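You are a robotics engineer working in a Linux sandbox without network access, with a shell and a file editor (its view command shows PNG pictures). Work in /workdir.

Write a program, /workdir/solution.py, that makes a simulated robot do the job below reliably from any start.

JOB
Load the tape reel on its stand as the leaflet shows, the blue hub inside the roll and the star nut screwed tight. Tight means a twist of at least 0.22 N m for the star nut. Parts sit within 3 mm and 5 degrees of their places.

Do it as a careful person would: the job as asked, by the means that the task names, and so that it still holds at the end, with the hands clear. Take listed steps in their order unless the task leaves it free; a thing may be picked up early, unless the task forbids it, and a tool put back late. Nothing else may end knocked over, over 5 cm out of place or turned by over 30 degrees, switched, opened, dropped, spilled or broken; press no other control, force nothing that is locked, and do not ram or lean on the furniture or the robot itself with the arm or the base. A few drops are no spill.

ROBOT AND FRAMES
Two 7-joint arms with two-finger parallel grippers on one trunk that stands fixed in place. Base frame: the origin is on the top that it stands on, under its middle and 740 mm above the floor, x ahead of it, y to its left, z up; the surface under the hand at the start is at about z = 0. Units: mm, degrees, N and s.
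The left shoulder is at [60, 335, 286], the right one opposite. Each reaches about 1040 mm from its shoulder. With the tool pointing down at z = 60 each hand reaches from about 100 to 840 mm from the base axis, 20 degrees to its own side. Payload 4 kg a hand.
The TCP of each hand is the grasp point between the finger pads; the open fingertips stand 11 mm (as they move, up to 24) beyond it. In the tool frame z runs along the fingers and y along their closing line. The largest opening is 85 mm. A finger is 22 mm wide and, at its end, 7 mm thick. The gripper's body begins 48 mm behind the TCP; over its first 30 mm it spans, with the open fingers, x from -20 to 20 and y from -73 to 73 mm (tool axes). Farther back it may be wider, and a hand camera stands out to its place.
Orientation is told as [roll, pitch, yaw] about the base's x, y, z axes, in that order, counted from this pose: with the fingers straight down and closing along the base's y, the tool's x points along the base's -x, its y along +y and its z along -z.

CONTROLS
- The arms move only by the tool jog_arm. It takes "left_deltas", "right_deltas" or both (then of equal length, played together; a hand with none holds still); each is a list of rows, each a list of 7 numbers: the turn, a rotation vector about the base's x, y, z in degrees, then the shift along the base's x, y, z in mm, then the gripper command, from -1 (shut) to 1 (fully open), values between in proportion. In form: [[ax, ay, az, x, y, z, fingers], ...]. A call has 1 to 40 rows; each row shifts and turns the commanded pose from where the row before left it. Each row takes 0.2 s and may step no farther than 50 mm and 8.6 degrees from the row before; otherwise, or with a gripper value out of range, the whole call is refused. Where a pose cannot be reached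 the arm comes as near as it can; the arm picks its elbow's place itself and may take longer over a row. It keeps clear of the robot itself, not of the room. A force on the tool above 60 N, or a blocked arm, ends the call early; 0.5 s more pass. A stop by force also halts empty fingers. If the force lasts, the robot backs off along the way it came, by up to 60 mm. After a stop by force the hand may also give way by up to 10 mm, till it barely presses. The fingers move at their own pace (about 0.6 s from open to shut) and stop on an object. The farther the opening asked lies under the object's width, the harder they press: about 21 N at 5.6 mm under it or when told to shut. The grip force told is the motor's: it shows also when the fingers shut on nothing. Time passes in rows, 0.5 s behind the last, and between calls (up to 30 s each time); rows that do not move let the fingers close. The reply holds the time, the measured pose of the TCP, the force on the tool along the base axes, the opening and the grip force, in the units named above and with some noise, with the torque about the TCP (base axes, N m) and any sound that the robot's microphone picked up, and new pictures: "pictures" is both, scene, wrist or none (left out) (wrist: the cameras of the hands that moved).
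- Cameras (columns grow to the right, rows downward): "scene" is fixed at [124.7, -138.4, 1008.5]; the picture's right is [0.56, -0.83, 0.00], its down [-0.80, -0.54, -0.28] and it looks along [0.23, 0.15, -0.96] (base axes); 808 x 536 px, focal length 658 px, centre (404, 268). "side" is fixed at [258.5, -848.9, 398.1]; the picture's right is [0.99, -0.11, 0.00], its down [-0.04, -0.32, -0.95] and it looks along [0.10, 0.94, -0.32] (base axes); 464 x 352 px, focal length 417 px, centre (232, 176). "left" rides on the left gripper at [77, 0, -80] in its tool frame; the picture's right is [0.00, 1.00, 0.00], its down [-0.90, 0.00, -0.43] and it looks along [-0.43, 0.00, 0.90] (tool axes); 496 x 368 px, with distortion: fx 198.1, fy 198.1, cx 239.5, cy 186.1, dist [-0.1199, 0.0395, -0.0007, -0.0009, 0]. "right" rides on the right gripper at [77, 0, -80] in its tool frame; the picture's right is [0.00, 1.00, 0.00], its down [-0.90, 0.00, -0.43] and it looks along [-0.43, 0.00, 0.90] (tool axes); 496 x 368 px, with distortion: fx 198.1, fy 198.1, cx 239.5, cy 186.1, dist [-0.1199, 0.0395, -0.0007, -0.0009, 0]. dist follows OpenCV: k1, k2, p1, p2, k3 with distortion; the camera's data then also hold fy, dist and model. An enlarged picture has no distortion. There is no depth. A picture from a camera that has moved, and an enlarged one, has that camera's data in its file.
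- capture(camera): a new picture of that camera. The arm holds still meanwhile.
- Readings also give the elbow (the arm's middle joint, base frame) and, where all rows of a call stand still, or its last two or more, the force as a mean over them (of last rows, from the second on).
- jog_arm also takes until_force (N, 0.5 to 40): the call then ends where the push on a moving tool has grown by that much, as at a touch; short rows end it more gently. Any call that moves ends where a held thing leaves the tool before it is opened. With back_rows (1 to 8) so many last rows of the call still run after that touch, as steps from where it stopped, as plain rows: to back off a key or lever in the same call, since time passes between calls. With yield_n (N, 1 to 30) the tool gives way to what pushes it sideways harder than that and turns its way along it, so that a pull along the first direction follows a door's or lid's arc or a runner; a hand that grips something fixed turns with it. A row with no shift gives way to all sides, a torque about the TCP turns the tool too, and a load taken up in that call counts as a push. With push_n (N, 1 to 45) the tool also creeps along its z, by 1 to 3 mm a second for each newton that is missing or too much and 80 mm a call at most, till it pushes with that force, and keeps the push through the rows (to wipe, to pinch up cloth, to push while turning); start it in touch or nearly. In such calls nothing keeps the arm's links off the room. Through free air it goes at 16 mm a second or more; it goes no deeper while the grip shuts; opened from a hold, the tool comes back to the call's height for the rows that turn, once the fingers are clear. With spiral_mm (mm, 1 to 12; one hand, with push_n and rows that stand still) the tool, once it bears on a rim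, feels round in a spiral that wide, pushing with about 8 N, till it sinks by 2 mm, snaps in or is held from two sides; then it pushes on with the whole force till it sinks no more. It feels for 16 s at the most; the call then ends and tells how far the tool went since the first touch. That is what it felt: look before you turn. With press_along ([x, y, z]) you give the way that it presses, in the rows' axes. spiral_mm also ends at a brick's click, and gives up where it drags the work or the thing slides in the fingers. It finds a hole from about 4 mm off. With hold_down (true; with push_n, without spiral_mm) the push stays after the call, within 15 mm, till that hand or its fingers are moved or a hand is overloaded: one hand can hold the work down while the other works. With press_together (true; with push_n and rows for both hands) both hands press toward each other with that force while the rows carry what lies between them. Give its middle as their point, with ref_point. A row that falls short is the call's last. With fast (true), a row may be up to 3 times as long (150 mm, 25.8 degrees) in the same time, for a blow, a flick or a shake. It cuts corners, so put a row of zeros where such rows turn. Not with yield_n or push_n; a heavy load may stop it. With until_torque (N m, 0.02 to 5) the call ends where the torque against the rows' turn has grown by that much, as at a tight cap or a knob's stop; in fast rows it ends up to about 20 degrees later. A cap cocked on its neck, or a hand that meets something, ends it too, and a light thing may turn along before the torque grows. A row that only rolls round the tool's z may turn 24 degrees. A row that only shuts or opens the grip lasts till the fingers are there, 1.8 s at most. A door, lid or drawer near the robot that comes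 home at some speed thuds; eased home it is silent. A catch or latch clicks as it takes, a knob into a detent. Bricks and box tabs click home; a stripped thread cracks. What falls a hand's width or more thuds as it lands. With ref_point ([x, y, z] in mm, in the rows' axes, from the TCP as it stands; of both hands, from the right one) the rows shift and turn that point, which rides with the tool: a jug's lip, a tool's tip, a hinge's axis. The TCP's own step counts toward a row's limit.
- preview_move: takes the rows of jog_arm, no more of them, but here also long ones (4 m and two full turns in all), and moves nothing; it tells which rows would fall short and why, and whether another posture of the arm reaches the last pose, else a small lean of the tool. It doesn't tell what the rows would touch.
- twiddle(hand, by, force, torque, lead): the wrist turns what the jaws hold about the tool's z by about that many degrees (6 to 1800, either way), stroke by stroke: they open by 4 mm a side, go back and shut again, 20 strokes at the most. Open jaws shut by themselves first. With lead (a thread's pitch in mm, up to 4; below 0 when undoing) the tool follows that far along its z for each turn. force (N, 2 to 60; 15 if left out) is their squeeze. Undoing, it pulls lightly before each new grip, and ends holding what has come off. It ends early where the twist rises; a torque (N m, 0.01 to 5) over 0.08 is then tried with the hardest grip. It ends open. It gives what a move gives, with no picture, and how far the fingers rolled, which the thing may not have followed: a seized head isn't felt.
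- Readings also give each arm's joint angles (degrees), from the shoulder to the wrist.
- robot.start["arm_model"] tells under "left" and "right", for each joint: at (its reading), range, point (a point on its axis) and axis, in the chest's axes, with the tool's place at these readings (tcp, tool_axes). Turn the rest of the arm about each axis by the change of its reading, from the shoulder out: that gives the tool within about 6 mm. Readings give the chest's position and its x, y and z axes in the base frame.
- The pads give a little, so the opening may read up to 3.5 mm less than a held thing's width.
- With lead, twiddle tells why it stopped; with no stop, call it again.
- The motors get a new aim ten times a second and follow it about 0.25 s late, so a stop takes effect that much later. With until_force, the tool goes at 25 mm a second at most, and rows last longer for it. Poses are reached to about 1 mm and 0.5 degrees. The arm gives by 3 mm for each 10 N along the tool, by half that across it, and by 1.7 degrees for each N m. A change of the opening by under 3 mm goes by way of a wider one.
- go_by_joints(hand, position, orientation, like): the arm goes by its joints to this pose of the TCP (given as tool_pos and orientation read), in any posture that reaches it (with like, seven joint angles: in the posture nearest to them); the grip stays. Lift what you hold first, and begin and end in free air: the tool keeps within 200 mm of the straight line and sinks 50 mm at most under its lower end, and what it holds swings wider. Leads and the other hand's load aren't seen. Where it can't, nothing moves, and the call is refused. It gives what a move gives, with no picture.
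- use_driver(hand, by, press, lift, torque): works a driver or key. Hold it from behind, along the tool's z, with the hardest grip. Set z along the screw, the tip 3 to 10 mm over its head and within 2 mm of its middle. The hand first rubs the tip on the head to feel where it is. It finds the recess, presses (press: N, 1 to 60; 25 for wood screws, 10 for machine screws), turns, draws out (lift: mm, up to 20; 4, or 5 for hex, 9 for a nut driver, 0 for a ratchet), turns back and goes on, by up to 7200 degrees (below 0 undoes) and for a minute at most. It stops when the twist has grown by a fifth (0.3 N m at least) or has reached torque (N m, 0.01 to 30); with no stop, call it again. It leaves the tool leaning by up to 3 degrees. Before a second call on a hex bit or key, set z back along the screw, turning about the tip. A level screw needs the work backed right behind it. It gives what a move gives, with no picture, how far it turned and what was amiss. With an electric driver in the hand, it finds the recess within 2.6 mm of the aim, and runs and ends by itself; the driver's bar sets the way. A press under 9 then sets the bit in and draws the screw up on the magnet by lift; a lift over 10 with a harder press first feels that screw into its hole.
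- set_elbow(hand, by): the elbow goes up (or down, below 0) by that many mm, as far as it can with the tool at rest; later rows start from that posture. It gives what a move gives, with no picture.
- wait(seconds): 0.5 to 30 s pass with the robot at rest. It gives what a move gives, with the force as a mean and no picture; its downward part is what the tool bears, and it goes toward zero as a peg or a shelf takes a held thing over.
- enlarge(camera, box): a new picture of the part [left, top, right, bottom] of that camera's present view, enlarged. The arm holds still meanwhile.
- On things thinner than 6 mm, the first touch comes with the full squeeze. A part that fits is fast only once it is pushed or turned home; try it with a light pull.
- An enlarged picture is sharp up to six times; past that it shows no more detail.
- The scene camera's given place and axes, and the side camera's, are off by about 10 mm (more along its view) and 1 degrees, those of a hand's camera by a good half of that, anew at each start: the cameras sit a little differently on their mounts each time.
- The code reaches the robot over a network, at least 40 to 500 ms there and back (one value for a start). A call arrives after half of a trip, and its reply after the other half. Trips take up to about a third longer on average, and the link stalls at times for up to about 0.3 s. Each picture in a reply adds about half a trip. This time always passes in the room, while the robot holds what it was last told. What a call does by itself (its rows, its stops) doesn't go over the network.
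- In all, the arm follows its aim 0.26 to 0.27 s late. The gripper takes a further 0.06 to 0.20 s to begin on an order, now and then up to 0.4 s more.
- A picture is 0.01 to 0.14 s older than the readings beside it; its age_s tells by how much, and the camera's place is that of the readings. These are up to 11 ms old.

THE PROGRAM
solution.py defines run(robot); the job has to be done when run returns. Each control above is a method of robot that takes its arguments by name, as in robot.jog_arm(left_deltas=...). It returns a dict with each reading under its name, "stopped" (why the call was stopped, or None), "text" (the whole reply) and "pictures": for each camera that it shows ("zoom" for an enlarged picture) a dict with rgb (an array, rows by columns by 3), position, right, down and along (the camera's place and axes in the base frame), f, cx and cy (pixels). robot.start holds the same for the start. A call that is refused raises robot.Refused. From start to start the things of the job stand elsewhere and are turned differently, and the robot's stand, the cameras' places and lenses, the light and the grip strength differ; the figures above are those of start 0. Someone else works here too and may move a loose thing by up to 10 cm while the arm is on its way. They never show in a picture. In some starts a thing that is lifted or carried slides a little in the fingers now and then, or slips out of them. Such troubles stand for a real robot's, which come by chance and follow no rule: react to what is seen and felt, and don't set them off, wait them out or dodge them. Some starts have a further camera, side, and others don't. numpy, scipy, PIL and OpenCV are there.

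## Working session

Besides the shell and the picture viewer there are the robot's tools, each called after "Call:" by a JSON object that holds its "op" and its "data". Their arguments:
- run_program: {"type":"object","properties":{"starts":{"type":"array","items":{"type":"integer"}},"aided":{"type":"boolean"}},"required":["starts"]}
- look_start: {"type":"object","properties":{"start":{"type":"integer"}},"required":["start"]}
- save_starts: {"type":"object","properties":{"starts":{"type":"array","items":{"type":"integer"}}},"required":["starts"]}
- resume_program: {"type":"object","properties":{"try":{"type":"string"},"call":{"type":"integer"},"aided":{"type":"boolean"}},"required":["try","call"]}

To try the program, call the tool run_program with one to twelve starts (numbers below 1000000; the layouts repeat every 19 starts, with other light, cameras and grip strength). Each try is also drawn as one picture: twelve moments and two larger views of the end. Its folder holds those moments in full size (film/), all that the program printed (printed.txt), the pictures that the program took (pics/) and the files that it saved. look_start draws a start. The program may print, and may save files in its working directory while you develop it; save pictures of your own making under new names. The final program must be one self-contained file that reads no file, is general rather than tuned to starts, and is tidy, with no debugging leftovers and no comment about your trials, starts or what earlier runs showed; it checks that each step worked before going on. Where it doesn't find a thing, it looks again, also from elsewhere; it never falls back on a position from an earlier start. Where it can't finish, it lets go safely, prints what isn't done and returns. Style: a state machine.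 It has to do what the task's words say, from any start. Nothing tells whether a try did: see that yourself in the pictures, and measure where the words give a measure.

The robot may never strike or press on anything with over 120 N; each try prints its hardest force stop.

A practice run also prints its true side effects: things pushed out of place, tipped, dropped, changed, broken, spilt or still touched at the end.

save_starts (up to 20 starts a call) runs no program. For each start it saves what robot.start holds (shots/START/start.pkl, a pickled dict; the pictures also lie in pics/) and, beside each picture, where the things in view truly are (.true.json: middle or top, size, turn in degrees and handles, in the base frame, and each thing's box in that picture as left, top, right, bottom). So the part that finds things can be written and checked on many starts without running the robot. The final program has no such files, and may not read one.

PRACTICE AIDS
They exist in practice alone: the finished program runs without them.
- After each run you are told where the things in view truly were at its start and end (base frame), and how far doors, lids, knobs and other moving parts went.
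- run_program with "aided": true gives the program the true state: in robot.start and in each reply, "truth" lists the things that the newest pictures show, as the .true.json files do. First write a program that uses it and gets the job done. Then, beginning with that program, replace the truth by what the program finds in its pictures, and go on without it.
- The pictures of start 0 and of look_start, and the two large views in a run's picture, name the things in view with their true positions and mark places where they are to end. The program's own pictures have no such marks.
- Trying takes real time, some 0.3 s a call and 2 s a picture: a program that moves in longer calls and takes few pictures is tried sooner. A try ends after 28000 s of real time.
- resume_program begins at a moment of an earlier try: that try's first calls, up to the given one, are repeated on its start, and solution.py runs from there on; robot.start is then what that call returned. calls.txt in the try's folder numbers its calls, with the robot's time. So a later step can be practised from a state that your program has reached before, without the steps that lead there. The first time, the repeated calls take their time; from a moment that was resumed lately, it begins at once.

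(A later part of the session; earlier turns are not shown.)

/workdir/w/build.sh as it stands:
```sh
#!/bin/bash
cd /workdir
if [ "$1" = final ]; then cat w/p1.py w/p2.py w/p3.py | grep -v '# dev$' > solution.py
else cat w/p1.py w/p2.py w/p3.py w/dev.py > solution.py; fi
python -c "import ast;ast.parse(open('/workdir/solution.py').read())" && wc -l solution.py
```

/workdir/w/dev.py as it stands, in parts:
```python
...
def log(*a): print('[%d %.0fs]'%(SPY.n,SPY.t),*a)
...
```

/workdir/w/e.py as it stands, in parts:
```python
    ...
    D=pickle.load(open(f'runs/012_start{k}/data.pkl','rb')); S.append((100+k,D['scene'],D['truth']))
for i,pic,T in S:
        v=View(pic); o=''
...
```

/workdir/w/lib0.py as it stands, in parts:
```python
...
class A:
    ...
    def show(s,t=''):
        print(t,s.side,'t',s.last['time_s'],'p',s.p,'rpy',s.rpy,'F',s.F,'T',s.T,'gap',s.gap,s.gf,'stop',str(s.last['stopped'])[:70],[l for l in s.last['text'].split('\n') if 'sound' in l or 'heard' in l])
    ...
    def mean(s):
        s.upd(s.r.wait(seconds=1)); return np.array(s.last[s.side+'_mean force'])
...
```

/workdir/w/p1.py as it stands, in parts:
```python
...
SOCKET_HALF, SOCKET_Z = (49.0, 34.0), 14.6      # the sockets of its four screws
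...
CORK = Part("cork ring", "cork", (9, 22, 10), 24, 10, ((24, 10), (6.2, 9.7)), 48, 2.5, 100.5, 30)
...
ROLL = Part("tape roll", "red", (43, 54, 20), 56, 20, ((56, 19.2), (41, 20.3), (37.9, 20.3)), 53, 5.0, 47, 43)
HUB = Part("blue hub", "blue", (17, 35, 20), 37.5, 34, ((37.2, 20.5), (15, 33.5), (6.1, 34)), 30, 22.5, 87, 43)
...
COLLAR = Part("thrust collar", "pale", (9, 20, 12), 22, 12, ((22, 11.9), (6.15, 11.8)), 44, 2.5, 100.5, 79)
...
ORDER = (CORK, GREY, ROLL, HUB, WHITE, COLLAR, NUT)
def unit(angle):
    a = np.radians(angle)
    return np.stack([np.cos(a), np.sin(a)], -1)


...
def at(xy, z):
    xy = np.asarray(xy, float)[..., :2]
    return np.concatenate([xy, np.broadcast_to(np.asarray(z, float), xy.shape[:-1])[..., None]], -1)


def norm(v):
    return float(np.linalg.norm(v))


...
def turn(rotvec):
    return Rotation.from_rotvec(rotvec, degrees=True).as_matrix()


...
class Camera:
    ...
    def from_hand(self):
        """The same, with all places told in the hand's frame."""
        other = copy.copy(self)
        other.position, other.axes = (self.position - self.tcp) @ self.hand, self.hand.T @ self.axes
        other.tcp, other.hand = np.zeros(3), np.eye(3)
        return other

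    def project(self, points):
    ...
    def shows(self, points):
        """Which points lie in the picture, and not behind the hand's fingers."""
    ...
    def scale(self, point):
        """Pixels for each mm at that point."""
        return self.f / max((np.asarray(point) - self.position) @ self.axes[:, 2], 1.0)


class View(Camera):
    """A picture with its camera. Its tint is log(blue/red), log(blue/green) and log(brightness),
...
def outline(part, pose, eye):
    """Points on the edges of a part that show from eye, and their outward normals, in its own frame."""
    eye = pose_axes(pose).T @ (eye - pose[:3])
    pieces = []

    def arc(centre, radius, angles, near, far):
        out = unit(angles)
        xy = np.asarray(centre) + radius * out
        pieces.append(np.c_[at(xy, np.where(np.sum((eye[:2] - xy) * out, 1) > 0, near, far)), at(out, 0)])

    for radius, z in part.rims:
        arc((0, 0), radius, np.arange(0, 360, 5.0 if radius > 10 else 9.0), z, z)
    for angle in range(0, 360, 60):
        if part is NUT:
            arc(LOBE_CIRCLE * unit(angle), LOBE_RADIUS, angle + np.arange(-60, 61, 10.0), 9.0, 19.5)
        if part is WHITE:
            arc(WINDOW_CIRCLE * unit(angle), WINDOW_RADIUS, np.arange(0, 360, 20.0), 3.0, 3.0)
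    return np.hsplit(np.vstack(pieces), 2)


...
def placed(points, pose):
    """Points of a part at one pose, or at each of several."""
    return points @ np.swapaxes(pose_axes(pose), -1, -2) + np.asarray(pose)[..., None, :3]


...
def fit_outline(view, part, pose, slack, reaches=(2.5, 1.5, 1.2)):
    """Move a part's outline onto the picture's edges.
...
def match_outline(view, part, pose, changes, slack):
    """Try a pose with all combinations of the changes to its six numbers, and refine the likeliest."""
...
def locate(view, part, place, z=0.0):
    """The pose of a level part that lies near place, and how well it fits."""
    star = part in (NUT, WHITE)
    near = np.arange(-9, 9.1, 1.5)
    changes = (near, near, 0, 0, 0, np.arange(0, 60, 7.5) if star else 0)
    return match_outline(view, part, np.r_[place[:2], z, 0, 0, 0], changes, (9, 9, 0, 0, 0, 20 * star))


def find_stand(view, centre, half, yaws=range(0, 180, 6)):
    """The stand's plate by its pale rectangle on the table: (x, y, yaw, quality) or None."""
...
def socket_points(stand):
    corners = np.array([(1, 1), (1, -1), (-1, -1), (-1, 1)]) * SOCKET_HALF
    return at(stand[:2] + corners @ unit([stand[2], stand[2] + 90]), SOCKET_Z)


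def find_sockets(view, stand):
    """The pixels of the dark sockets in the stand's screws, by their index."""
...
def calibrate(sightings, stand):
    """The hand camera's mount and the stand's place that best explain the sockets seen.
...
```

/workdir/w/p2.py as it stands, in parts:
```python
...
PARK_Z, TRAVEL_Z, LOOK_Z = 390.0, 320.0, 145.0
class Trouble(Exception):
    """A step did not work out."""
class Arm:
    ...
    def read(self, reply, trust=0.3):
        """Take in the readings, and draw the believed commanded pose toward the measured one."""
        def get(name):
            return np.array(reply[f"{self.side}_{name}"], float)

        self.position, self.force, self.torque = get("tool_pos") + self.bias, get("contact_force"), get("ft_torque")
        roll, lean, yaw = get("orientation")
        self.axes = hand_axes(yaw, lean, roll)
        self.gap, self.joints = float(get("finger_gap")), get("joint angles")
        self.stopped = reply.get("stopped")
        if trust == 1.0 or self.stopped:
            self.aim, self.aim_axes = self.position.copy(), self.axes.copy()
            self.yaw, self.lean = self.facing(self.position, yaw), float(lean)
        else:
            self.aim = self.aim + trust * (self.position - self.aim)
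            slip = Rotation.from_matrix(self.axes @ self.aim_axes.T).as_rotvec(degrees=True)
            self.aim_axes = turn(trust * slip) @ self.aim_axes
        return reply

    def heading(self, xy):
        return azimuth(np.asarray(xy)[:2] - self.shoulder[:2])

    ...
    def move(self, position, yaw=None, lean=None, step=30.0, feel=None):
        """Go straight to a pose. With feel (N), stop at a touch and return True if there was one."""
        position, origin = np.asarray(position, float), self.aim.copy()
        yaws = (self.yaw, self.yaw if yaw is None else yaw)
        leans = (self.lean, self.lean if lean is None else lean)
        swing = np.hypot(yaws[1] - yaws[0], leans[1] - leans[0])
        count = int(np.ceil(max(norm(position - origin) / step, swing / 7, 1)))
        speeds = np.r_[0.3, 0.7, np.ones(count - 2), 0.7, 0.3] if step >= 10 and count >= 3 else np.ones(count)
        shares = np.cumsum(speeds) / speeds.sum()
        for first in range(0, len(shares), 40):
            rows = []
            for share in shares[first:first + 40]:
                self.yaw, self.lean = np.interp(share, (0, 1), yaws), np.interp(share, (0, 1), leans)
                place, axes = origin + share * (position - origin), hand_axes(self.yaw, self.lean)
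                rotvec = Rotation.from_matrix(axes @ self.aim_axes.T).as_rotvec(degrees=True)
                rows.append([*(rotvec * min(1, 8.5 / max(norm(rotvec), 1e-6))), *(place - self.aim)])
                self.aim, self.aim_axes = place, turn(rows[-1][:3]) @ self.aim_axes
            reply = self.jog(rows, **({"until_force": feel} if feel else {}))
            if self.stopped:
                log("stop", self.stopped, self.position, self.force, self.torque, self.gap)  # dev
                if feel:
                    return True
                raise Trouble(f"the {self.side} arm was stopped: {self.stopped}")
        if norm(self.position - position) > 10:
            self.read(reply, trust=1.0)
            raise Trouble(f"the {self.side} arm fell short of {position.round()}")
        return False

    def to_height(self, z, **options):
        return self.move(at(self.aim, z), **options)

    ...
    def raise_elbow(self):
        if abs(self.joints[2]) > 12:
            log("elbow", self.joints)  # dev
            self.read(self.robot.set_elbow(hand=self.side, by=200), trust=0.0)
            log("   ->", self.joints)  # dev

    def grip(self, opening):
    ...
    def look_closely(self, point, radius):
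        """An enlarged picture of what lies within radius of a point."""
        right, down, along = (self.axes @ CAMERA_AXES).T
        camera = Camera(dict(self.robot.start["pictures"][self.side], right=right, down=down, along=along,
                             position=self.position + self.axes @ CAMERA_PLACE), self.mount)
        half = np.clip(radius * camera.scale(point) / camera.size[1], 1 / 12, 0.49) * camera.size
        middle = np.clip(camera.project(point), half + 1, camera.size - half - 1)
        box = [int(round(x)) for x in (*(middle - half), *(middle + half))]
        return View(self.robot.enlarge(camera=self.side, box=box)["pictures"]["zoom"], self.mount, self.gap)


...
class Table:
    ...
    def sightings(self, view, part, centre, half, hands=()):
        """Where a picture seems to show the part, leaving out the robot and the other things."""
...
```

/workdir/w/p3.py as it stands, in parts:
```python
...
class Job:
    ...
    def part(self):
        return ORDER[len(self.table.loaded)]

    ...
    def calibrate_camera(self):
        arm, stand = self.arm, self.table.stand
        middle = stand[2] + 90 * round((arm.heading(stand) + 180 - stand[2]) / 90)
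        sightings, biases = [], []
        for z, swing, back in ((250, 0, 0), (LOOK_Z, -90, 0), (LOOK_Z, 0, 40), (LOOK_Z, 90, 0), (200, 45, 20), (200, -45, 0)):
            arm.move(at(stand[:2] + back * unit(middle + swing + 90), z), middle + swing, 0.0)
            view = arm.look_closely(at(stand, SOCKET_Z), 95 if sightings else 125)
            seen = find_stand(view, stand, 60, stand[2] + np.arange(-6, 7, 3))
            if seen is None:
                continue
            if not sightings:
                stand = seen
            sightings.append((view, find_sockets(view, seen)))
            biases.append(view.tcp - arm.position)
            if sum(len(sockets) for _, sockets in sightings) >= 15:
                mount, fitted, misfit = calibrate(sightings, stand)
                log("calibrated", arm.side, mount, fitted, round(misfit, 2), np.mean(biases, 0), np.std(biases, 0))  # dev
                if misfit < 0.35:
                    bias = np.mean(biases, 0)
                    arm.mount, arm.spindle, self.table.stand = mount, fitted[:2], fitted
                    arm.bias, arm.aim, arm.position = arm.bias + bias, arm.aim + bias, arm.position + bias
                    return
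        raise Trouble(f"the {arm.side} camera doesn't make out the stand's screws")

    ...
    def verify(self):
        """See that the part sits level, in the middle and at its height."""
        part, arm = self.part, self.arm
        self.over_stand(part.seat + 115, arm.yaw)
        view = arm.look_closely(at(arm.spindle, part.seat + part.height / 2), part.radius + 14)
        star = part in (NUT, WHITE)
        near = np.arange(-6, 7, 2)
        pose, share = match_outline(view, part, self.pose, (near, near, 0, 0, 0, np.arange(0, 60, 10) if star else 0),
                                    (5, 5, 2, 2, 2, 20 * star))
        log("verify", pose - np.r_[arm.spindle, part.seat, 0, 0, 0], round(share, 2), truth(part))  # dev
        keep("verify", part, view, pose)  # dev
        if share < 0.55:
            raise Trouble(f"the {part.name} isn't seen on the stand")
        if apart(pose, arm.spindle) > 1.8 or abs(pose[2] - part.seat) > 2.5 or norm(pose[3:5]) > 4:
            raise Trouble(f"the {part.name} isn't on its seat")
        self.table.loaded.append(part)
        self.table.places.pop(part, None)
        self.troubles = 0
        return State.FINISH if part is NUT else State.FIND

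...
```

```bash
cd /workdir; head -40 runs/013_start0/printed.txt; cat > w/show.py <<'EOF'
import sys,pickle
exec(open('/workdir/w/p1.py').read())
from PIL import Image
PN={p.name:p for p in ORDER}
def tile(q,size=(496,368)):
    p=PN[q['part']]; v=View(q['pic'],q['mount'],q['gap'])
    if q['hand']: v=v.from_hand()
    im=cv2.resize(q['pic']['rgb'],None,fx=2,fy=2,interpolation=cv2.INTER_CUBIC)
    L,_=outline(p,q['pose'],v.position); P=placed(L,q['pose'])
    for x,s in zip(v.project(P),v.shows(P)): cv2.circle(im,tuple(int(round(a*16)) for a in (x+.5)*2-.5),28,(255,255,0) if s else (255,0,255),-1,cv2.LINE_AA,4)
    im=cv2.resize(im,size,interpolation=cv2.INTER_AREA)
    cv2.putText(im,'%s %d %s'%(q['tag'],q['n'],q['part']),(4,16),0,.55,(255,255,255),2); return im
def montage(ims,fn='/workdir/w/t.png',cols=4):
    ims=ims+[np.zeros_like(ims[0])]*(-len(ims)%cols)
    Image.fromarray(np.vstack([np.hstack(ims[j:j+cols]) for j in range(0,len(ims),cols)])).save(fn)
if __name__=='__main__':
    K=pickle.load(open(f'/workdir/runs/{sys.argv[1]}/kept.pkl','rb'))
    sel=sys.argv[2:]
    K=[q for q in K if not sel or any(s==q['tag'] or s==str(q['n']) or s in q['part'] for s in sel)]
    montage([tile(q) for q in K[:20]])
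EOF
python w/show.py 013_start0
```

```text
[0 0s] == SURVEY cork ring
[6 25s] elbow [ 10.    8.3 -36.   96.6   5.   76.8 -56.3]
[7 26s]    -> [  9.9   8.1 -35.9  96.7   4.9  76.8 -56.2]
[15 39s] calibrated right [-0.4  -3.33  7.84  0.06  0.45 -0.29] [ 331.89 -109.61   90.24] 0.08 [-0.3   0.54 -0.08] [0.3  0.08 0.16]
[16 42s] elbow [-19.3  20.  -77.4  95.9  19.8  80.1  29.2]
[17 43s]    -> [ -7.7  11.8 -55.7  96.2   9.9  77.3  40.4]
[20 52s] elbow [ 41.9  32.2 -31.   64.9  16.   86.9 -65.9]
[21 53s]    -> [ 47.2  30.5 -20.2  65.3  10.2  85.8 -61.7]
[29 69s] calibrated left [-1.58  1.13  1.27 -0.38  0.03  0.1 ] [ 331.97 -109.5    89.87] 0.11 [-0.21  0.61  0.26] [0.21 0.32 0.11]
[29 69s] places {'grey f': array([137., 119.]), 'white ': array([ 335., -289.]), 'tape r': array([443., 122.]), 'blue h': array([428., -25.]), 'cork r': array([430., 273.]), 'star n': array([ 488., -109.]), 'thrust': array([220., -43.])}
[29 69s] == FIND cork ring
[29 69s] plan [0.0, 'left', 170.7, 0.0]
[32 75s] found [433.77 265.68   0.     0.     0.     0.  ] 0.96 [([434.0, 265.0, 5.0], 2.0, 0)]
[32 75s] == GRASP cork ring
[32 75s] plan [0.0, 'left', 169.8, 0.0]
[36 81s] low [433.89 265.13   0.     0.     0.     0.  ] 0.96 [([434.0, 265.0, 5.0], 2.0, 0)]
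[41 87s] grip [   0.09    0.5   -24.76    0.     -0.   -169.79] 0.96 error [ 0.84  0.06 -0.75 -0.37 -0.3   0.  ] 47.0
[41 87s] == CARRY cork ring
[45 95s] == SEAT cork ring
[46 95s] hold [   0.31    0.42  -24.87    0.4     0.7  -169.79] change [ 0.22 -0.07 -0.11  0.4   0.7   0.  ] 0.9 [([333.0, -110.0, 116.0], 2.0, 0)] [ 333.02 -109.42  110.7 ]
[47 96s] at entry [ 0.34 -0.32  3.2 ]
[50 105s] stop stopped in row 7 (left hand): the force on the tool changed by as much as was asked; the commanded pose now lies on the row's line, as far along as the tool got [ 332.29 -109.09   54.96] [ 3.2 -1.5  0.7] [-0.06  0.01 -0.01] 47.0
[50 105s] bears at 30.200000000000006 [ 0.17 -0.12] [ 3.2 -1.5  0.7] [-0.06  0.01 -0.01]
[54 110s] == VERIFY cork ring
[56 111s] verify [-0.9   0.6  -0.88  2.47 10.93  0.01] 0.77 [([332.0, -110.0, 35.0], 3.0, 0)]
verify: the cork ring isn't on its seat
[56 111s] == RECOVER cork ring
[60 116s] == FIND cork ring
[60 116s] plan [0.0, 'left', 169.8, 0.0]
[63 120s] found [433.77 265.68   0.     0.     0.     0.  ] 0.0 [([332.0, -110.0, 35.0], 3.0, 0)]
[65 127s] elbow [ 48.5  30.2 -17.9  65.    9.   85.9  -6.5]
[66 128s]    -> [ 48.5  30.3 -17.8  64.9   9.   86.   -6.6]
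[68 132s] elbow [ 37.7  34.3 -40.2  64.3  21.3  88.5  85.1]
[69 134s]    -> [ 49.9  30.1 -15.   64.9   7.5  86.   94.8]
[71 142s] elbow [ 74.4  30.3  30.3  66.3 -14.9  87.  -88.3]
[72 143s]    -> [ 66.7  29.1  15.8  65.9  -7.7  85.9 -93.6]
[78 155s] elbow [  9.    8.7 -34.2  96.6   5.1  76.4 -56. ]
[79 156s]    -> [  8.9   8.6 -34.2  96.7   5.1  76.3 -56. ]
[80 158s] elbow [  4.4   8.8 -39.6  96.8   5.7  76.4  -5.8]
[81 159s]    -> [  4.4   8.8 -39.6  96.8   5.7  76.4  -5.8]
```

View /workdir/w/t.png

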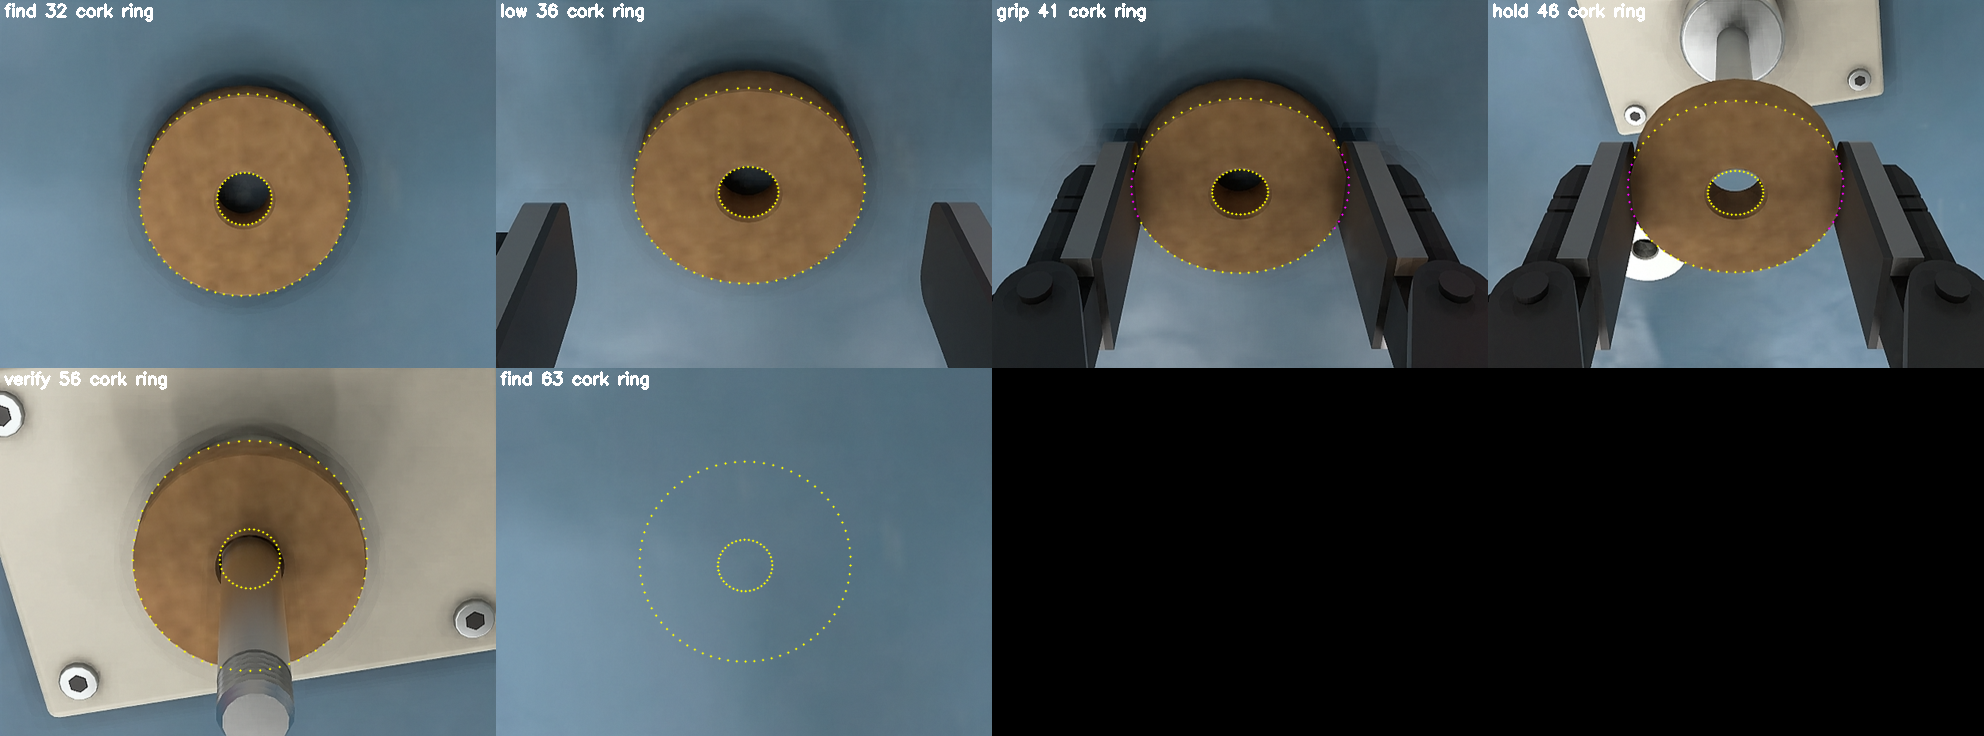

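View /workdir/runs/013_start0/chart.png

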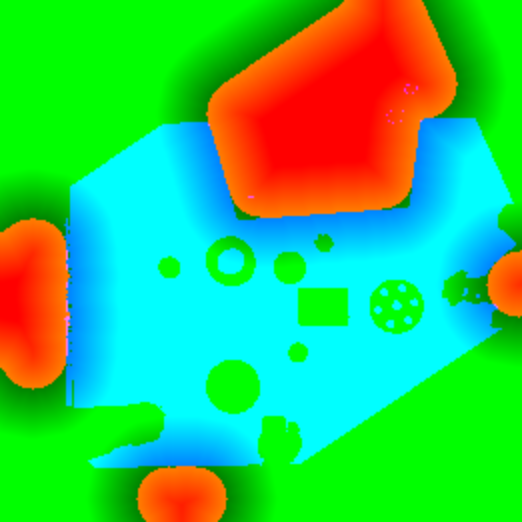

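```bash
cd /workdir; python - <<'EOF'
s=open('w/p1.py').read()
s=s.replace("""        arc((0, 0), radius, np.arange(0, 360, 5.0 if radius > 10 else 9.0), z, z)
""","""        arc((0, 0), radius, np.arange(0, 360, 5.0 if radius > 10 else 9.0), z, z)
    if part in (CORK, ROLL, HUB, COLLAR):
        angles = np.arange(0, 360, 5.0)
        wall_seen = (unit(angles) @ eye[:2] - part.radius) / norm(eye) * part.face[2]
        arc((0, 0), part.radius, angles[wall_seen > 2.0], 0.8, 0.8)
""")
open('w/p1.py','w').write(s)
s=open('w/p2.py').read()
s=s.replace("""        self.gap, self.joints = float(get("finger_gap")), get("joint angles")
""","""        self.gap, self.elbow = float(get("finger_gap")), get("elbow")
""")
s=s.replace("""        if abs(self.joints[2]) > 12:
            log("elbow", self.joints)  # dev
            self.read(self.robot.set_elbow(hand=self.side, by=200), trust=0.0)
            log("   ->", self.joints)  # dev
""","""        \"\"\"Bring the elbow back up if it has drifted sideways, where a wall may be.\"\"\"
        if abs((self.elbow - self.shoulder)[:2] @ unit(self.heading(self.position) + 90)) > 70:
            log("elbow", self.elbow)  # dev
            self.read(self.robot.set_elbow(hand=self.side, by=200), trust=0.0)
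            log("   ->", self.elbow)  # dev
""")
s=s.replace("np.r_[0.3, 0.7, np.ones(count - 2), 0.7, 0.3] if","np.r_[0.3, 0.7, np.ones(count - 2), 0.7, 0.3, 0] if")
s=s.replace("""        return View(self.robot.enlarge(camera=self.side, box=box)["pictures"]["zoom"], self.mount, self.gap)""","""        reply = self.read(self.robot.enlarge(camera=self.side, box=box), trust=0.0)
        return View(reply["pictures"]["zoom"], self.mount, self.gap)""")
open('w/p2.py','w').write(s)
s=open('w/p3.py').read()
a=s.index("        for z, swing, back in"); b=s.index("        raise Trouble(f\"the {arm.side} camera")
s=s[:a]+"""        for z, swing in ((250, 0), (LOOK_Z, -90), (75, -90), (75, 0), (75, 90), (LOOK_Z, 90), (200, 0)):
            if sightings or z >= LOOK_Z:
                arm.move(at(stand, max(z, arm.aim[2])), middle + swing, 0.0)
                arm.to_height(z)
                view = arm.look_closely(at(stand, SOCKET_Z), 85 if sightings else 125)
                seen = find_stand(view, stand, 60, stand[2] + np.arange(-6, 7, 3))
                if seen is not None:
                    stand = stand if sightings else seen
                    sightings.append((view, find_sockets(view, seen)))
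                    biases.append(view.tcp - arm.position)
                    log(len(sightings[-1][1]))  # dev
        arm.to_height(LOOK_Z + 50)
        if sum(len(sockets) for _, sockets in sightings) >= 14:
            mount, fitted, misfit = calibrate(sightings, stand)
            log("calibrated", arm.side, mount, fitted, round(misfit, 2), np.mean(biases, 0), np.std(biases, 0))  # dev
            KEPT.append(dict(tag="calib", part="", n=0, views=[v.picture for v, _ in sightings], stand=fitted, mount=mount))  # dev
            if misfit < 0.4:
                bias = np.mean(biases, 0)
                arm.mount, arm.spindle, self.table.stand = mount, fitted[:2], fitted
                arm.bias, arm.aim, arm.position = arm.bias + bias, arm.aim + bias, arm.position + bias
                return
"""+s[b:]
s=s.replace("""        pose, share = match_outline(view, part, self.pose, (near, near, 0, 0, 0, np.arange(0, 60, 10) if star else 0),
                                    (5, 5, 2, 2, 2, 20 * star))
""","""        pose, share = locate(view, part, arm.spindle, part.seat)
        log("free", fit_outline(view, part, pose, (5, 5, 2, 2, 2, 20 * star))[0] - np.r_[arm.spindle, part.seat, 0, 0, 0])  # dev
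""").replace("        near = np.arange(-6, 7, 2)\n","")
open('w/p3.py','w').write(s)
s=open('w/show.py').read()
s=s.replace("K=[q for q in K if not sel or any(s==q['tag'] or s==str(q['n']) or s in q['part'] for s in sel)]","K=[q for q in K if q['tag']!='calib' and (not sel or any(s==q['tag'] or s==str(q['n']) or s in q['part'] for s in sel))]")
open('w/show.py','w').write(s)
EOF
w/build.sh; sed -i 's/^for i,pic,T in S:/for i,pic,T in S[:0]:/; s/,\[round(locate(v,o,c).*$/)/' w/e.py; python w/e.py | awk '{print $3,$4,$(NF-1)}' | sort | tr '\n' ';'
```

```text
1174 solution.py
  0.39409637451171875;blue hub 0.85;blue hub 0.86;blue hub 0.91;blue hub 0.92;blue hub 0.92;blue hub 0.97;cork ring 0.95;cork ring 0.96;cork ring 0.96;cork ring 0.97;cork ring 0.97;cork ring 0.98;cork ring 0.98;cork ring 0.99;grey flange 0.89;grey flange 0.9;grey flange 0.99;grey flange 1.0;star nut 0.86;star nut 0.86;star nut 0.92;star nut 0.95;star nut 0.97;star nut 0.98;star nut 0.98;star nut 1.0;tape roll 0.97;tape roll 0.99;tape roll 0.99;tape roll 0.99;tape roll 0.99;tape roll 1.0;thrust collar 0.83;thrust collar 0.91;thrust collar 0.93;thrust collar 0.93;thrust collar 0.95;thrust collar 0.98;thrust collar 0.99;thrust collar 1.0;white flange 0.96;white flange 0.98;white flange 0.99;white flange 0.99;white flange 0.99;white flange 1.0;
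```

Call:
{"op": "run_program", "data": {"starts": [0], "aided": true}}

```text
start 0: the program crashed; ended at 28 s after 9 calls; force stops 0; side effects: none; picture: runs/014_start0/film.png
truly, at the start (base frame, mm): cork brake ring middle [434.0, 265.0, 5.0], turned 2.0 degrees; grey flange middle [141.0, 116.0, 8.0], turned 73.0 degrees; fresh tape roll middle [445.0, 114.0, 10.0], turned 163.0 degrees; blue core hub middle [428.0, -29.0, 17.0], turned -91.0 degrees; white flange middle [331.0, -289.0, 8.0], turned -20.0 degrees; thrust collar middle [220.0, -46.0, 6.0], turned 100.0 degrees; star nut middle [485.0, -113.0, 11.0], turned -89.0 degrees; leaflet middle [658.0, -108.0, 133.0], turned -87.0 degrees
truly, at the end (base frame, mm): cork brake ring middle [434.0, 265.0, 5.0], turned 2.0 degrees; grey flange middle [141.0, 116.0, 8.0], turned 73.0 degrees; fresh tape roll middle [445.0, 114.0, 10.0], turned 163.0 degrees; blue core hub middle [428.0, -29.0, 17.0], turned -91.0 degrees; white flange middle [331.0, -289.0, 8.0], turned -20.0 degrees; thrust collar middle [220.0, -46.0, 6.0], turned 100.0 degrees; star nut middle [485.0, -113.0, 11.0], turned -89.0 degrees; leaflet middle [658.0, -108.0, 133.0], turned -87.0 degrees
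[0 0s] == SURVEY cork ring
Traceback (most recent call last):
  File "solution.py", line 1144, in run
    Job(robot).run()
    ~~~~~~~~~~~~~~^^
  File "solution.py", line 718, in run
    state = getattr(self, state.name.lower())()
  File "solution.py", line 875, in survey
    self.calibrate_camera()
    ~~~~~~~~~~~~~~~~~~~~~^^
  File "solution.py", line 900, in calibrate_camera
    view = arm.look_closely(at(stand, SOCKET_Z), 85 if sightings else 125)
  File "solution.py", line 572, in look_closely
    reply = self.read(self.robot.enlarge(camera=self.side, box=box), trust=0.0)
  File "solution.py", line 443, in read
    self.position, self.force, self.torque = get("tool_pos") + self.bias, get("contact_force"), get("ft_torque")
                                             ~~~^^^^^^^^^^^^
  File "solution.py", line 441, in get
    return np.array(reply[f"{self.side}_{name}"], float)
                    ~~~~~^^^^^^^^^^^^^^^^^^^^^^^
KeyError: 'right_tool_pos'
```

```bash
cd /workdir; python - <<'EOF'
s=open('w/p2.py').read()
s=s.replace("""        reply = self.read(self.robot.enlarge(camera=self.side, box=box), trust=0.0)
        return View(reply["pictures"]["zoom"], self.mount, self.gap)""","""        return View(self.robot.enlarge(camera=self.side, box=box)["pictures"]["zoom"], self.mount, self.gap)""")
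open('w/p2.py','w').write(s)
EOF
w/build.sh
```

```text
1173 solution.py
```

Call:
{"op": "run_program", "data": {"starts": [0], "aided": true}}

```text
start 0: the program ran to its end; ended at 723 s after 360 calls; force stops 0; side effects: none; picture: runs/015_start0/film.png
truly, at the start (base frame, mm): cork brake ring middle [434.0, 265.0, 5.0], turned 2.0 degrees; grey flange middle [141.0, 116.0, 8.0], turned 73.0 degrees; fresh tape roll middle [445.0, 114.0, 10.0], turned 163.0 degrees; blue core hub middle [428.0, -29.0, 17.0], turned -91.0 degrees; white flange middle [331.0, -289.0, 8.0], turned -20.0 degrees; thrust collar middle [220.0, -46.0, 6.0], turned 100.0 degrees; star nut middle [485.0, -113.0, 11.0], turned -89.0 degrees; leaflet middle [658.0, -108.0, 133.0], turned -87.0 degrees
truly, at the end (base frame, mm): cork brake ring middle [332.0, -110.0, 35.0], turned 3.0 degrees; grey flange middle [332.0, -110.0, 48.0], turned 72.0 degrees; fresh tape roll middle [332.0, -110.0, 53.0], turned 163.0 degrees; blue core hub middle [332.0, -110.0, 60.0], turned -91.0 degrees; white flange middle [332.0, -110.0, 71.0], turned -20.0 degrees; thrust collar middle [332.0, -110.0, 85.0], turned 100.0 degrees; star nut middle [332.0, -110.0, 101.0], turned -119.0 degrees
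t_contact_force: [0.6, 0.0, -0.4]
right_mean force: [0.13, 0.08, 0.04]
right_ft_torque: [0.0, -0.01, -0.02]
right_finger_gap: 64.7
right_grip_force: 0.0
right_joint angles: [88.7, 38.7, 76.0, 121.5, -47.0, 57.9, -175.0]
right_elbow: [74.1, -61.9, 608.5]
chest position: [0.0, -0.0, 285.7]
chest axes: [[1.0, 0.0, 0.0], [0.0, 1.0, 0.0], [0.0, 0.0, 1.0]]
fingers rolled: 940.0
strokes: 6 [([332.0, -110.0, 106.0], 52.0, 0)]
[302 560s] twiddle None [ 331.59 -109.14  125.17] 352.0 64.7 .4, -8.0]
right_contact_force: [1.2, -0.1, 1.1]
right_mean force: [-0.14, 0.08, 0.16]
right_ft_torque: [0.04, 0.01, -0.04]
right_finger_gap: 64.7
right_grip_force: 0.0
right_joint angles: [88.2, 38.4, 74.5, 121.6, -46.6, 56.9, -175.6]
right_elbow: [78.6, -62.0, 612.0]
chest position: [0.0, -0.0, 285.7]
chest axes: [[1.0, 0.0, 0.0], [0.0, 1.0, 0.0], [0.0, 0.0, 1.0]]
fingers rolled: 720.0
strokes: 5 [([332.0, -110.0, 102.0], 52.0, 0)]
[303 596s] twiddle the twist at the wrist rose to the torque asked for [ 331.69 -109.34  125.37] 121.4 64.7 rce: [-0.14, 0.0, 0.13]
right_ft_torque: [-0.03, 0.01, 0.01]
right_finger_gap: 64.7
right_grip_force: 0.0
right_joint angles: [64.1, 22.4, 33.4, 121.6, -20.0, 40.2, -76.0]
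right_elbow: [136.1, -185.6, 671.0]
chest position: [0.0, -0.0, 285.7]
chest axes: [[1.0, 0.0, 0.0], [0.0, 1.0, 0.0], [0.0, 0.0, 1.0]]
fingers rolled: 142.0
strokes: 4
stopped: the twist at the wrist rose to the torque asked for [([332.0, -110.0, 101.0], -119.0, 0)]
[305 599s] twist -0.12 [ 0.04  0.02 -0.08] stopped in row 4 (right hand): the torque grew by the amount asked; the commanded pose is now the measured one 43.5 94.80023600497465 121.2
screw: the star nut isn't tight on its seat
[309 604s] == RECOVER star nut
[313 608s] == FIND star nut
[313 608s] plan [1.0, 'right', 180.0, 0.0]
[316 611s] found [ 485.64 -112.76    0.      0.      0.      0.  ] 0.0 [([332.0, -110.0, 101.0], -119.0, 0)]
[323 630s] lead 0.6068477034568787 [554.19  78.67]
[327 639s] lead 0.7182351350784302 [ 592.19 -303.33]
[329 647s] elbow [253.1 192.5 633.1]
[330 649s]    -> [207.  177.8 645.2]
[332 654s] elbow [251.2 194.2 639. ]
[333 656s]    -> [199.9 173.1 652. ]
[334 656s] lead 0.6098679900169373 [ 576.19 -305.33]
find: the star nut isn't seen anywhere
[336 663s] == RECOVER star nut
[340 669s] == FIND star nut
[344 678s] lead 0.6383570432662964 [ 578.19 -307.33]
[357 714s] lead 0.6029272079467773 [554.19  78.67]
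find: the star nut isn't seen anywhere
[357 714s] == FINISH star nut
Not done: star nut
```

```bash
cd /workdir; cut -c1-260 runs/015_start0/printed.txt | grep -v '==' | head -120
```

```text
[9 28s] 4
[12 34s] 4
[15 37s] 4
[18 42s] 4
[21 47s] 4
[24 50s] 4
[27 55s] 4
[28 56s] calibrated right [ 0.02 -3.    7.85  0.14  0.36 -0.15] [ 331.96 -109.51   90.08] 0.15 [-0.11  0.56  0.27] [0.17 0.14 0.12]
[29 58s] elbow [ 147.4 -357.4  699.2]
[30 60s]    -> [ 126.1 -336.4  701.3]
[36 74s] 4
[39 80s] 4
[42 83s] 4
[45 88s] 4
[48 93s] 4
[51 96s] 4
[54 101s] 4
[55 102s] calibrated left [-2.02  0.91  1.21 -0.46  0.03  0.63] [ 332.19 -109.33   89.36] 0.13 [-0.11  0.57  0.35] [0.19 0.17 0.2 ]
[55 102s] places {'grey f': array([137., 119.]), 'white ': array([ 335., -289.]), 'tape r': array([443., 122.]), 'blue h': array([428., -25.]), 'cork r': array([430., 273.]), 'star n': array([ 488., -109.]), 'thrust': array([220., -43.])}
[55 102s] plan [0.0, 'left', 170.7, 0.0]
[58 109s] found [433.93 265.85   0.     0.     0.     0.  ] 0.96 [([434.0, 265.0, 5.0], 2.0, 0)]
[58 109s] plan [0.0, 'left', 169.8, 0.0]
[62 115s] low [433.87 266.11   0.     0.     0.     0.  ] 0.95 [([434.0, 265.0, 5.0], 2.0, 0)]
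[68 121s] grip [  -0.47   -0.21  -23.75    0.     -0.   -169.82] 0.96 error [ 0.3   0.09 -0.4  -0.12 -0.13  0.  ] 46.8
[73 130s] hold [  -0.42   -0.24  -23.74    0.45    0.53 -169.82] change [ 0.05 -0.03  0.01  0.45  0.53  0.  ] 0.9 [([332.0, -109.0, 114.0], 2.0, 0)] [ 332.43 -108.35  109.1 ]
[78 134s] at entry [ 0.14 -0.53  4.  ]
[79 137s] stop stopped in row 10 (left hand): the force on the tool changed by as much as was asked; the commanded pose now lies on the row's line, as far along as the tool got [ 332.59 -110.33  123.25] [ 0.1 -0.2  0.3] [ 0.    0.   -0.01] 46.3
[79 137s] bears at 99.4987591712403 [ 0.8  -0.74] [ 0.1 -0.2  0.3] [ 0.    0.   -0.01]
[81 138s] hold [  -0.39   -0.24  -23.52    0.4     0.4  -169.82] change [ 0.09 -0.03  0.23  0.4   0.4   0.  ] 0.92 [([332.0, -110.0, 109.0], 4.0, 1)] [ 331.79 -108.75  104.4 ]
[83 140s] at entry [ 0.4  -0.32  4.8 ]
[84 142s] stop stopped in row 10 (left hand): the force on the tool changed by as much as was asked; the commanded pose now lies on the row's line, as far along as the tool got [ 332.29 -109.93  123.15] [-0.2 -0.2  0.8] [ 0.05  0.02 -0.02] 46.3
[84 142s] bears at 99.39947279173089 [ 0.6  -0.48] [-0.2 -0.2  0.8] [ 0.05  0.02 -0.02]
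[86 144s] hold [  -0.29   -0.22  -23.64    0.4     0.18 -169.82] change [ 0.19 -0.01  0.1   0.4   0.18  0.  ] 0.94 [([332.0, -110.0, 109.0], 4.0, 1)] [ 332.13 -108.85  103.9 ]
[87 145s] at entry [1.1  0.28 4.1 ]
[88 147s] stop stopped in row 9 (left hand): the force on the tool changed by as much as was asked; the commanded pose now lies on the row's line, as far along as the tool got [ 332.69 -110.83  123.75] [ 0.5 -0.1  0.5] [ 0.02 -0.01  0.  ] 46.3
[88 147s] bears at 99.9994727917309 [ 1.   -1.38] [ 0.5 -0.1  0.5] [ 0.02 -0.01  0.  ]
[90 149s] hold [  -0.32   -0.25  -23.62    0.54    0.15 -169.82] change [ 0.15 -0.04  0.13  0.54  0.15  0.  ] 0.93 [([333.0, -110.0, 111.0], 4.0, 1)] [ 333.39 -108.75  105.5 ]
[92 151s] at entry [-1.3  -0.32  3.9 ]
[95 160s] stop stopped in row 8 (left hand): the force on the tool changed by as much as was asked; the commanded pose now lies on the row's line, as far along as the tool got [ 331.39 -108.83   53.95] [ 1.8 -3.1  0.1] [-0.07 -0.02  0.02] 46.3
[95 160s] bears at 30.199472791730894 [-0.3   0.62] [ 1.8 -3.1  0.1] [-0.07 -0.02  0.02]
[101 166s] free [-1.02  0.77 -0.71  2.32  9.76  0.  ]
[101 166s] verify [-0.42  0.55  0.    0.    0.    0.  ] 0.69 [([332.0, -110.0, 35.0], 3.0, 0)]
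[101 166s] plan [4.8, 'left', 109.8, -8.0]
[104 170s] found [140.25 117.07   0.     0.     0.     0.  ] 0.88 [([141.0, 116.0, 8.0], 73.0, 0)]
[104 170s] plan [4.8, 'left', 110.4, -8.0]
[105 173s] elbow [154.9 278.7 692.9]
[106 175s]    -> [120.8 267.8 695.9]
[109 179s] low [150.   116.95   0.     0.     0.     0.  ] 0.08 [([207.0, 114.0, 8.0], 72.0, 0)]
grasp: the grey flange is no longer where it was
[113 185s] plan [4.8, 'left', 110.4, -8.0]
[115 186s] plan [1.2, 'left', 123.3, -2.0]
[118 189s] found [207.04 114.91   0.     0.     0.     0.  ] 0.83 [([207.0, 114.0, 8.0], 72.0, 0)]
[118 189s] plan [1.2, 'left', 124.0, -2.0]
[122 196s] low [206.96 115.05   0.     0.     0.     0.  ] 0.83 [([207.0, 114.0, 8.0], 72.0, 0)]
[128 202s] grip [  -0.12   -0.08  -29.36    0.      2.   -123.99] 0.93 error [ 0.03 -0.03 -0.11  0.03 -0.29  0.  ] 29.2
[133 210s] hold [  -0.51   -0.17  -28.71   -0.14    2.27 -123.99] change [-0.39 -0.09  0.65 -0.14  0.27  0.  ] 0.82 [([333.0, -110.0, 117.0], 72.0, 0)] [ 332.31 -108.48  109.31]
[138 215s] at entry [ 0.66 -0.17  3.8 ]
[141 223s] stop stopped in row 6 (left hand): the force on the tool changed by as much as was asked; the commanded pose now lies on the row's line, as far along as the tool got [ 332.59 -109.93   69.35] [0.8 0.7 0.1] [ 0.   -0.03  0.03] 29.2
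[141 223s] bears at 40.00791501775767 [-0.12  0.31] [0.8 0.7 0.1] [ 0.   -0.03  0.03]
[147 229s] free [-0.05 -0.16 -0.23 -0.03  0.09  0.  ]
[147 229s] verify [ 0.01 -0.22  0.    0.    0.    0.  ] 0.65 [([332.0, -110.0, 48.0], 72.0, 0)]
[147 229s] plan [0.0, 'left', 150.8, 0.0]
[150 232s] found [444.98 114.7    0.     0.     0.     0.  ] 0.96 [([445.0, 114.0, 10.0], 163.0, 0)]
[150 232s] plan [0.0, 'left', 150.4, 0.0]
[154 238s] low [444.97 114.88   0.     0.     0.     0.  ] 0.99 [([445.0, 114.0, 10.0], 163.0, 0)]
[160 244s] grip [   0.82   -0.29  -24.55    0.     -0.   -150.45] 0.99 error [ 0.04  0.25  0.08  0.25 -0.2   0.  ] 52.4
[165 253s] hold [   0.87   -0.18  -24.67    0.02   -0.09 -150.45] change [ 0.05  0.11 -0.12  0.02 -0.09  0.  ] 1.0 [([331.0, -112.0, 119.0], 163.0, 1)] [ 331.15 -110.9   108.99]
[168 258s] at entry [0.05 0.49 3.8 ]
[169 262s] stop stopped in row 13 (left hand): the force on the tool changed by as much as was asked; the commanded pose now lies on the row's line, as far along as the tool got [ 333.29 -109.93   67.05] [-0.6  0.5 -0.9] [ 0.02 -0.03  0.  ] 52.9
[169 262s] bears at 42.498155365754066 [0.49 0.07] [-0.6  0.5 -0.9] [ 0.02 -0.03  0.  ]
[175 267s] free [ 0.26  0.01 -0.38  0.07  0.14  0.  ]
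[175 267s] verify [ 0.42 -0.07  0.    0.    0.    0.  ] 0.99 [([333.0, -110.0, 53.0], 163.0, 0)]
[175 267s] plan [0.2, 'left', 130.8, 0.0]
[178 270s] found [427.64 -28.78   0.     0.     0.     0.  ] 0.96 [([428.0, -29.0, 17.0], -91.0, 0)]
[178 270s] plan [0.6, 'left', 130.5, 0.0]
[182 276s] low [427.78 -28.93   0.     0.     0.     0.  ] 0.87 [([428.0, -29.0, 17.0], -91.0, 0)]
[188 282s] grip [  -0.34   -0.45  -45.45    0.     -0.   -130.46] 0.8 error [ 0.43  0.18 -0.9  -0.21 -0.15  0.  ] 29.3
[191 287s] hold [  -1.58   -0.41  -44.22   -0.      0.49 -130.46] change [-1.24  0.03  1.23 -0.    0.49  0.  ] 0.73 [([332.0, -111.0, 126.0], -91.0, 0)] [ 332.45 -110.1   109.1 ]
[198 294s] at entry [0.95 0.81 3.12]
[201 301s] stop stopped in row 8 (left hand): the force on the tool changed by as much as was asked; the commanded pose now lies on the row's line, as far along as the tool got [ 331.39 -109.33   88.55] [-0.4  0.  -0.6] [-0.01 -0.03  0.01] 29.3
[201 301s] bears at 44.32063051492596 [ 0.45 -0.71] [-0.4  0.  -0.6] [-0.01 -0.03  0.01]
[207 307s] free [ 0.42 -0.24  1.9   1.04  0.06  0.  ]
[207 307s] verify [-0.51  0.03  0.    0.    0.    0.  ] 0.6 [([332.0, -110.0, 60.0], -91.0, 0)]
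[207 307s] plan [3.0, 'right', 189.0, 0.0]
[214 321s] found [ 331.14 -288.24    0.      0.      0.     40.24] 0.97 [([331.0, -289.0, 8.0], -20.0, 0)]
[214 321s] plan [0.0, 'right', 189.4, 0.0]
[218 327s] low [ 330.7  -288.63    0.      0.      0.     40.2 ] 0.9 [([331.0, -289.0, 8.0], -20.0, 0)]
[226 335s] grip [  -0.99    0.07  -26.86    0.     -0.   -149.19] 0.95 error [0.06 0.16 0.26 0.05 0.27 0.  ] 44.0
[231 343s] hold [  -1.03   -0.    -26.89   -0.09   -0.19 -149.08] change [-0.05 -0.07 -0.03 -0.09 -0.19  0.11] 0.87 [([333.0, -109.0, 117.0], -20.0, 0)] [ 333.08 -108.64  109.2 ]
[235 348s] at entry [-0.18 -0.33  4.5 ]
[238 354s] stop stopped in row 7 (right hand): the force on the tool changed by as much as was asked; the commanded pose now lies on the row's line, as far along as the tool got [ 330.49 -110.04   89.87] [0.2 0.6 0.2] [-0.01  0.04  0.01] 44.0
[238 354s] bears at 63.00481070026875 [-0.47 -0.48] [0.2 0.6 0.2] [-0.01  0.04  0.01]
[244 359s] free [-0.52 -0.71 -0.06 -0.05  0.04 40.21]
[244 359s] verify [-0.49 -0.71  0.    0.    0.   40.21] 0.92 [([332.0, -110.0, 71.0], -20.0, 0)]
[244 359s] plan [1.4, 'right', 296.1, 0.0]
[247 364s] found [220.24 -45.27   0.     0.     0.     0.  ] 0.98 [([220.0, -46.0, 6.0], 100.0, 0)]
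[247 364s] plan [1.4, 'right', 295.9, 0.0]
[248 366s] elbow [ 235.1 -276.7  666.3]
[249 368s]    -> [ 184.5 -259.2  683.1]
[252 372s] low [220.25 -45.08   0.     0.     0.     0.  ] 0.98 [([220.0, -46.0, 6.0], 100.0, 0)]
[259 379s] grip [  -0.09    0.22  -23.97    0.     -0.   -295.89] 0.96 error [ 0.41 -0.04 -0.15 -0.25 -0.91  0.  ] 42.5
[264 385s] hold [  -1.39    0.24  -22.77    0.24    2.63 -295.89] change [-1.3   0.02  1.2   0.24  2.63  0.  ] 0.82 [([333.0, -110.0, 115.0], 99.0, 0)] [ 332.67 -109.4   109.4 ]
[269 390s] at entry [0.7  0.   4.46]
[270 392s] stop stopped in row 9 (right hand): the force on the tool changed by as much as was asked; the commanded pose now lies on the row's line, as far along as the tool got [ 331.89 -109.04  123.07] [ 0.   2.8 -1.8] [ 0.05 -0.02 -0.02] 42.5
[270 392s] bears at 100.26510734208658 [-0.07  0.95] [ 0.   2.8 -1.8] [ 0.05 -0.02 -0.02]
[273 397s] stop stopped in row 7 (right hand): the force on the tool changed by as much as was asked; the commanded pose now lies on the row's line, as far along as the tool got [ 331.89 -108.64  103.57] [ 0.  -0.2  0.1] [-0.03  0.02  0.01] 42.5
[273 397s] bears at 80.76635260206402 [0.09 1.39] [ 0.  -0.2  0.1] [-0.03  0.02  0.01]
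[279 402s] free [ 0.23  0.03 -0.62  0.55  2.69  0.  ]
[279 402s] verify [0.54 0.15 0.   0.   0.   0.  ] 0.72 [([332.0, -110.0, 85.0], 100.0, 0)]
[279 402s] plan [1.0, 'right', 180.0, 0.0]
[282 407s] found [ 485.64 -112.76    0.      0.      0.     31.43] 0.88 [([485.0, -113.0, 11.0], -89.0, 0)]
[282 407s] plan [0.1, 'right', 211.4, 0.0]
[286 414s] low [ 485.7  -112.52    0.      0.      0.     31.43] 0.94 [([485.0, -113.0, 11.0], -89.0, 0)]
[292 421s] grip [   0.16    0.4   -30.57    0.     -0.   -179.14] 0.93 error [ 1.64 -0.38 -0.87 -1.32 -2.33 -0.91] 43.6
[297 427s] hold [  -0.04    0.27  -30.35   -0.14   -0.18 -179.  ] change [-0.2  -0.14  0.22 -0.14 -0.18  0.14] 0.91 [([332.0, -110.0, 120.0], -89.0, 1)] [ 332.32 -110.15  109.1 ]
[299 429s] at entry [-0.4  0.1  4.3]
[300 431s] stop stopped in row 7 (right hand): the force on the tool changed by as much as was asked; the commanded pose now lies on the row's line, as far along as the tool got [ 331.99 -109.04  131.87] [0.3 0.  0.8] [-0.07 -0.19 -0.03] 43.6
[300 431s] bears at 101.30698043037631 [ 0.44 -0.19] [0.3 0.  0.8] [-0.07 -0.19 -0.03]
[301 498s] twiddle None [ 332.39 -109.64  128.27] 351.90000000000003 64.7 0.3, -8.1]
right_contact_force: [0.6, 0.0, -0.4]
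```

```bash
cd /workdir; cat > w/k.py <<'EOF'
exec(open('w/p1.py').read())
import pickle,sys
np.set_printoptions(precision=2,suppress=True,linewidth=200)
K=pickle.load(open('runs/015_start0/kept.pkl','rb'))
for q in K:
    if q['tag']!='calib': continue
    S=[]
    for p in q['views']:
        v=View(p,q['mount'],85); S.append((v,find_sockets(v,q['stand'])))
    m,st,mis=calibrate(S,q['stand']); P=np.array([0,15,130.]); print(m,st,mis,m[:3]+turn(m[3:])@P-P)
    for v,so in S: print('   ',np.mean([(v.project(socket_points(st)[i])-px)/v.scale(socket_points(st)[i]) for i,px in so.items()],0))
    for sub in ((0,1,2,3,4),(0,2,3,4),(0,2,4),(0,1,5,6)):
        m2,st2,mis=calibrate([S[i] for i in sub],q['stand']); print('     ',sub,(m2[:3]+turn(m2[3:])@P)-(m[:3]+turn(m[3:])@P),st2-st)
EOF
python w/k.py; python w/show.py 015_start0 hold verify
```

```text
[ 0.01 -3.    7.85  0.14  0.36 -0.16] [ 331.96 -109.51   90.09] 0.15071170075228438 [ 0.87 -3.32  7.88]
    [ 0.04 -0.02]
    [-0.03  0.11]
    [-0.06 -0.19]
    [0.04 0.12]
    [0.12 0.06]
    [-0.11 -0.25]
    [0.02 0.05]
      (0, 1, 2, 3, 4) [-0.09  0.01  0.05] [-0.05  0.06  0.72]
      (0, 2, 3, 4) [-0.06 -0.01  0.02] [-0.03  0.08  0.54]
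      (0, 2, 4) [ 0.06 -0.09  0.09] [-0.09  0.11 -0.1 ]
      (0, 1, 5, 6) [-0.5  -0.15  0.06] [ 0.06 -0.16  0.56]
[-2.03  0.91  1.22 -0.46  0.03  0.63] [ 332.19 -109.33   89.37] 0.132463722758171 [-2.12  1.95  1.09]
    [ 0.07 -0.1 ]
    [-0.07  0.06]
    [ 0.07 -0.16]
    [-0.07  0.  ]
    [0.09 0.09]
    [-0.03 -0.06]
    [-0.03  0.15]
      (0, 1, 2, 3, 4) [-0.1   0.05  0.01] [-0.06  0.06  0.89]
      (0, 2, 3, 4) [-0.09  0.02  0.01] [-0.03  0.01  0.85]
      (0, 2, 4) [ 0.06 -0.01 -0.01] [0.08 0.01 0.41]
      (0, 1, 5, 6) [-0.27  0.08  0.11] [-0.09 -0.    0.23]
```

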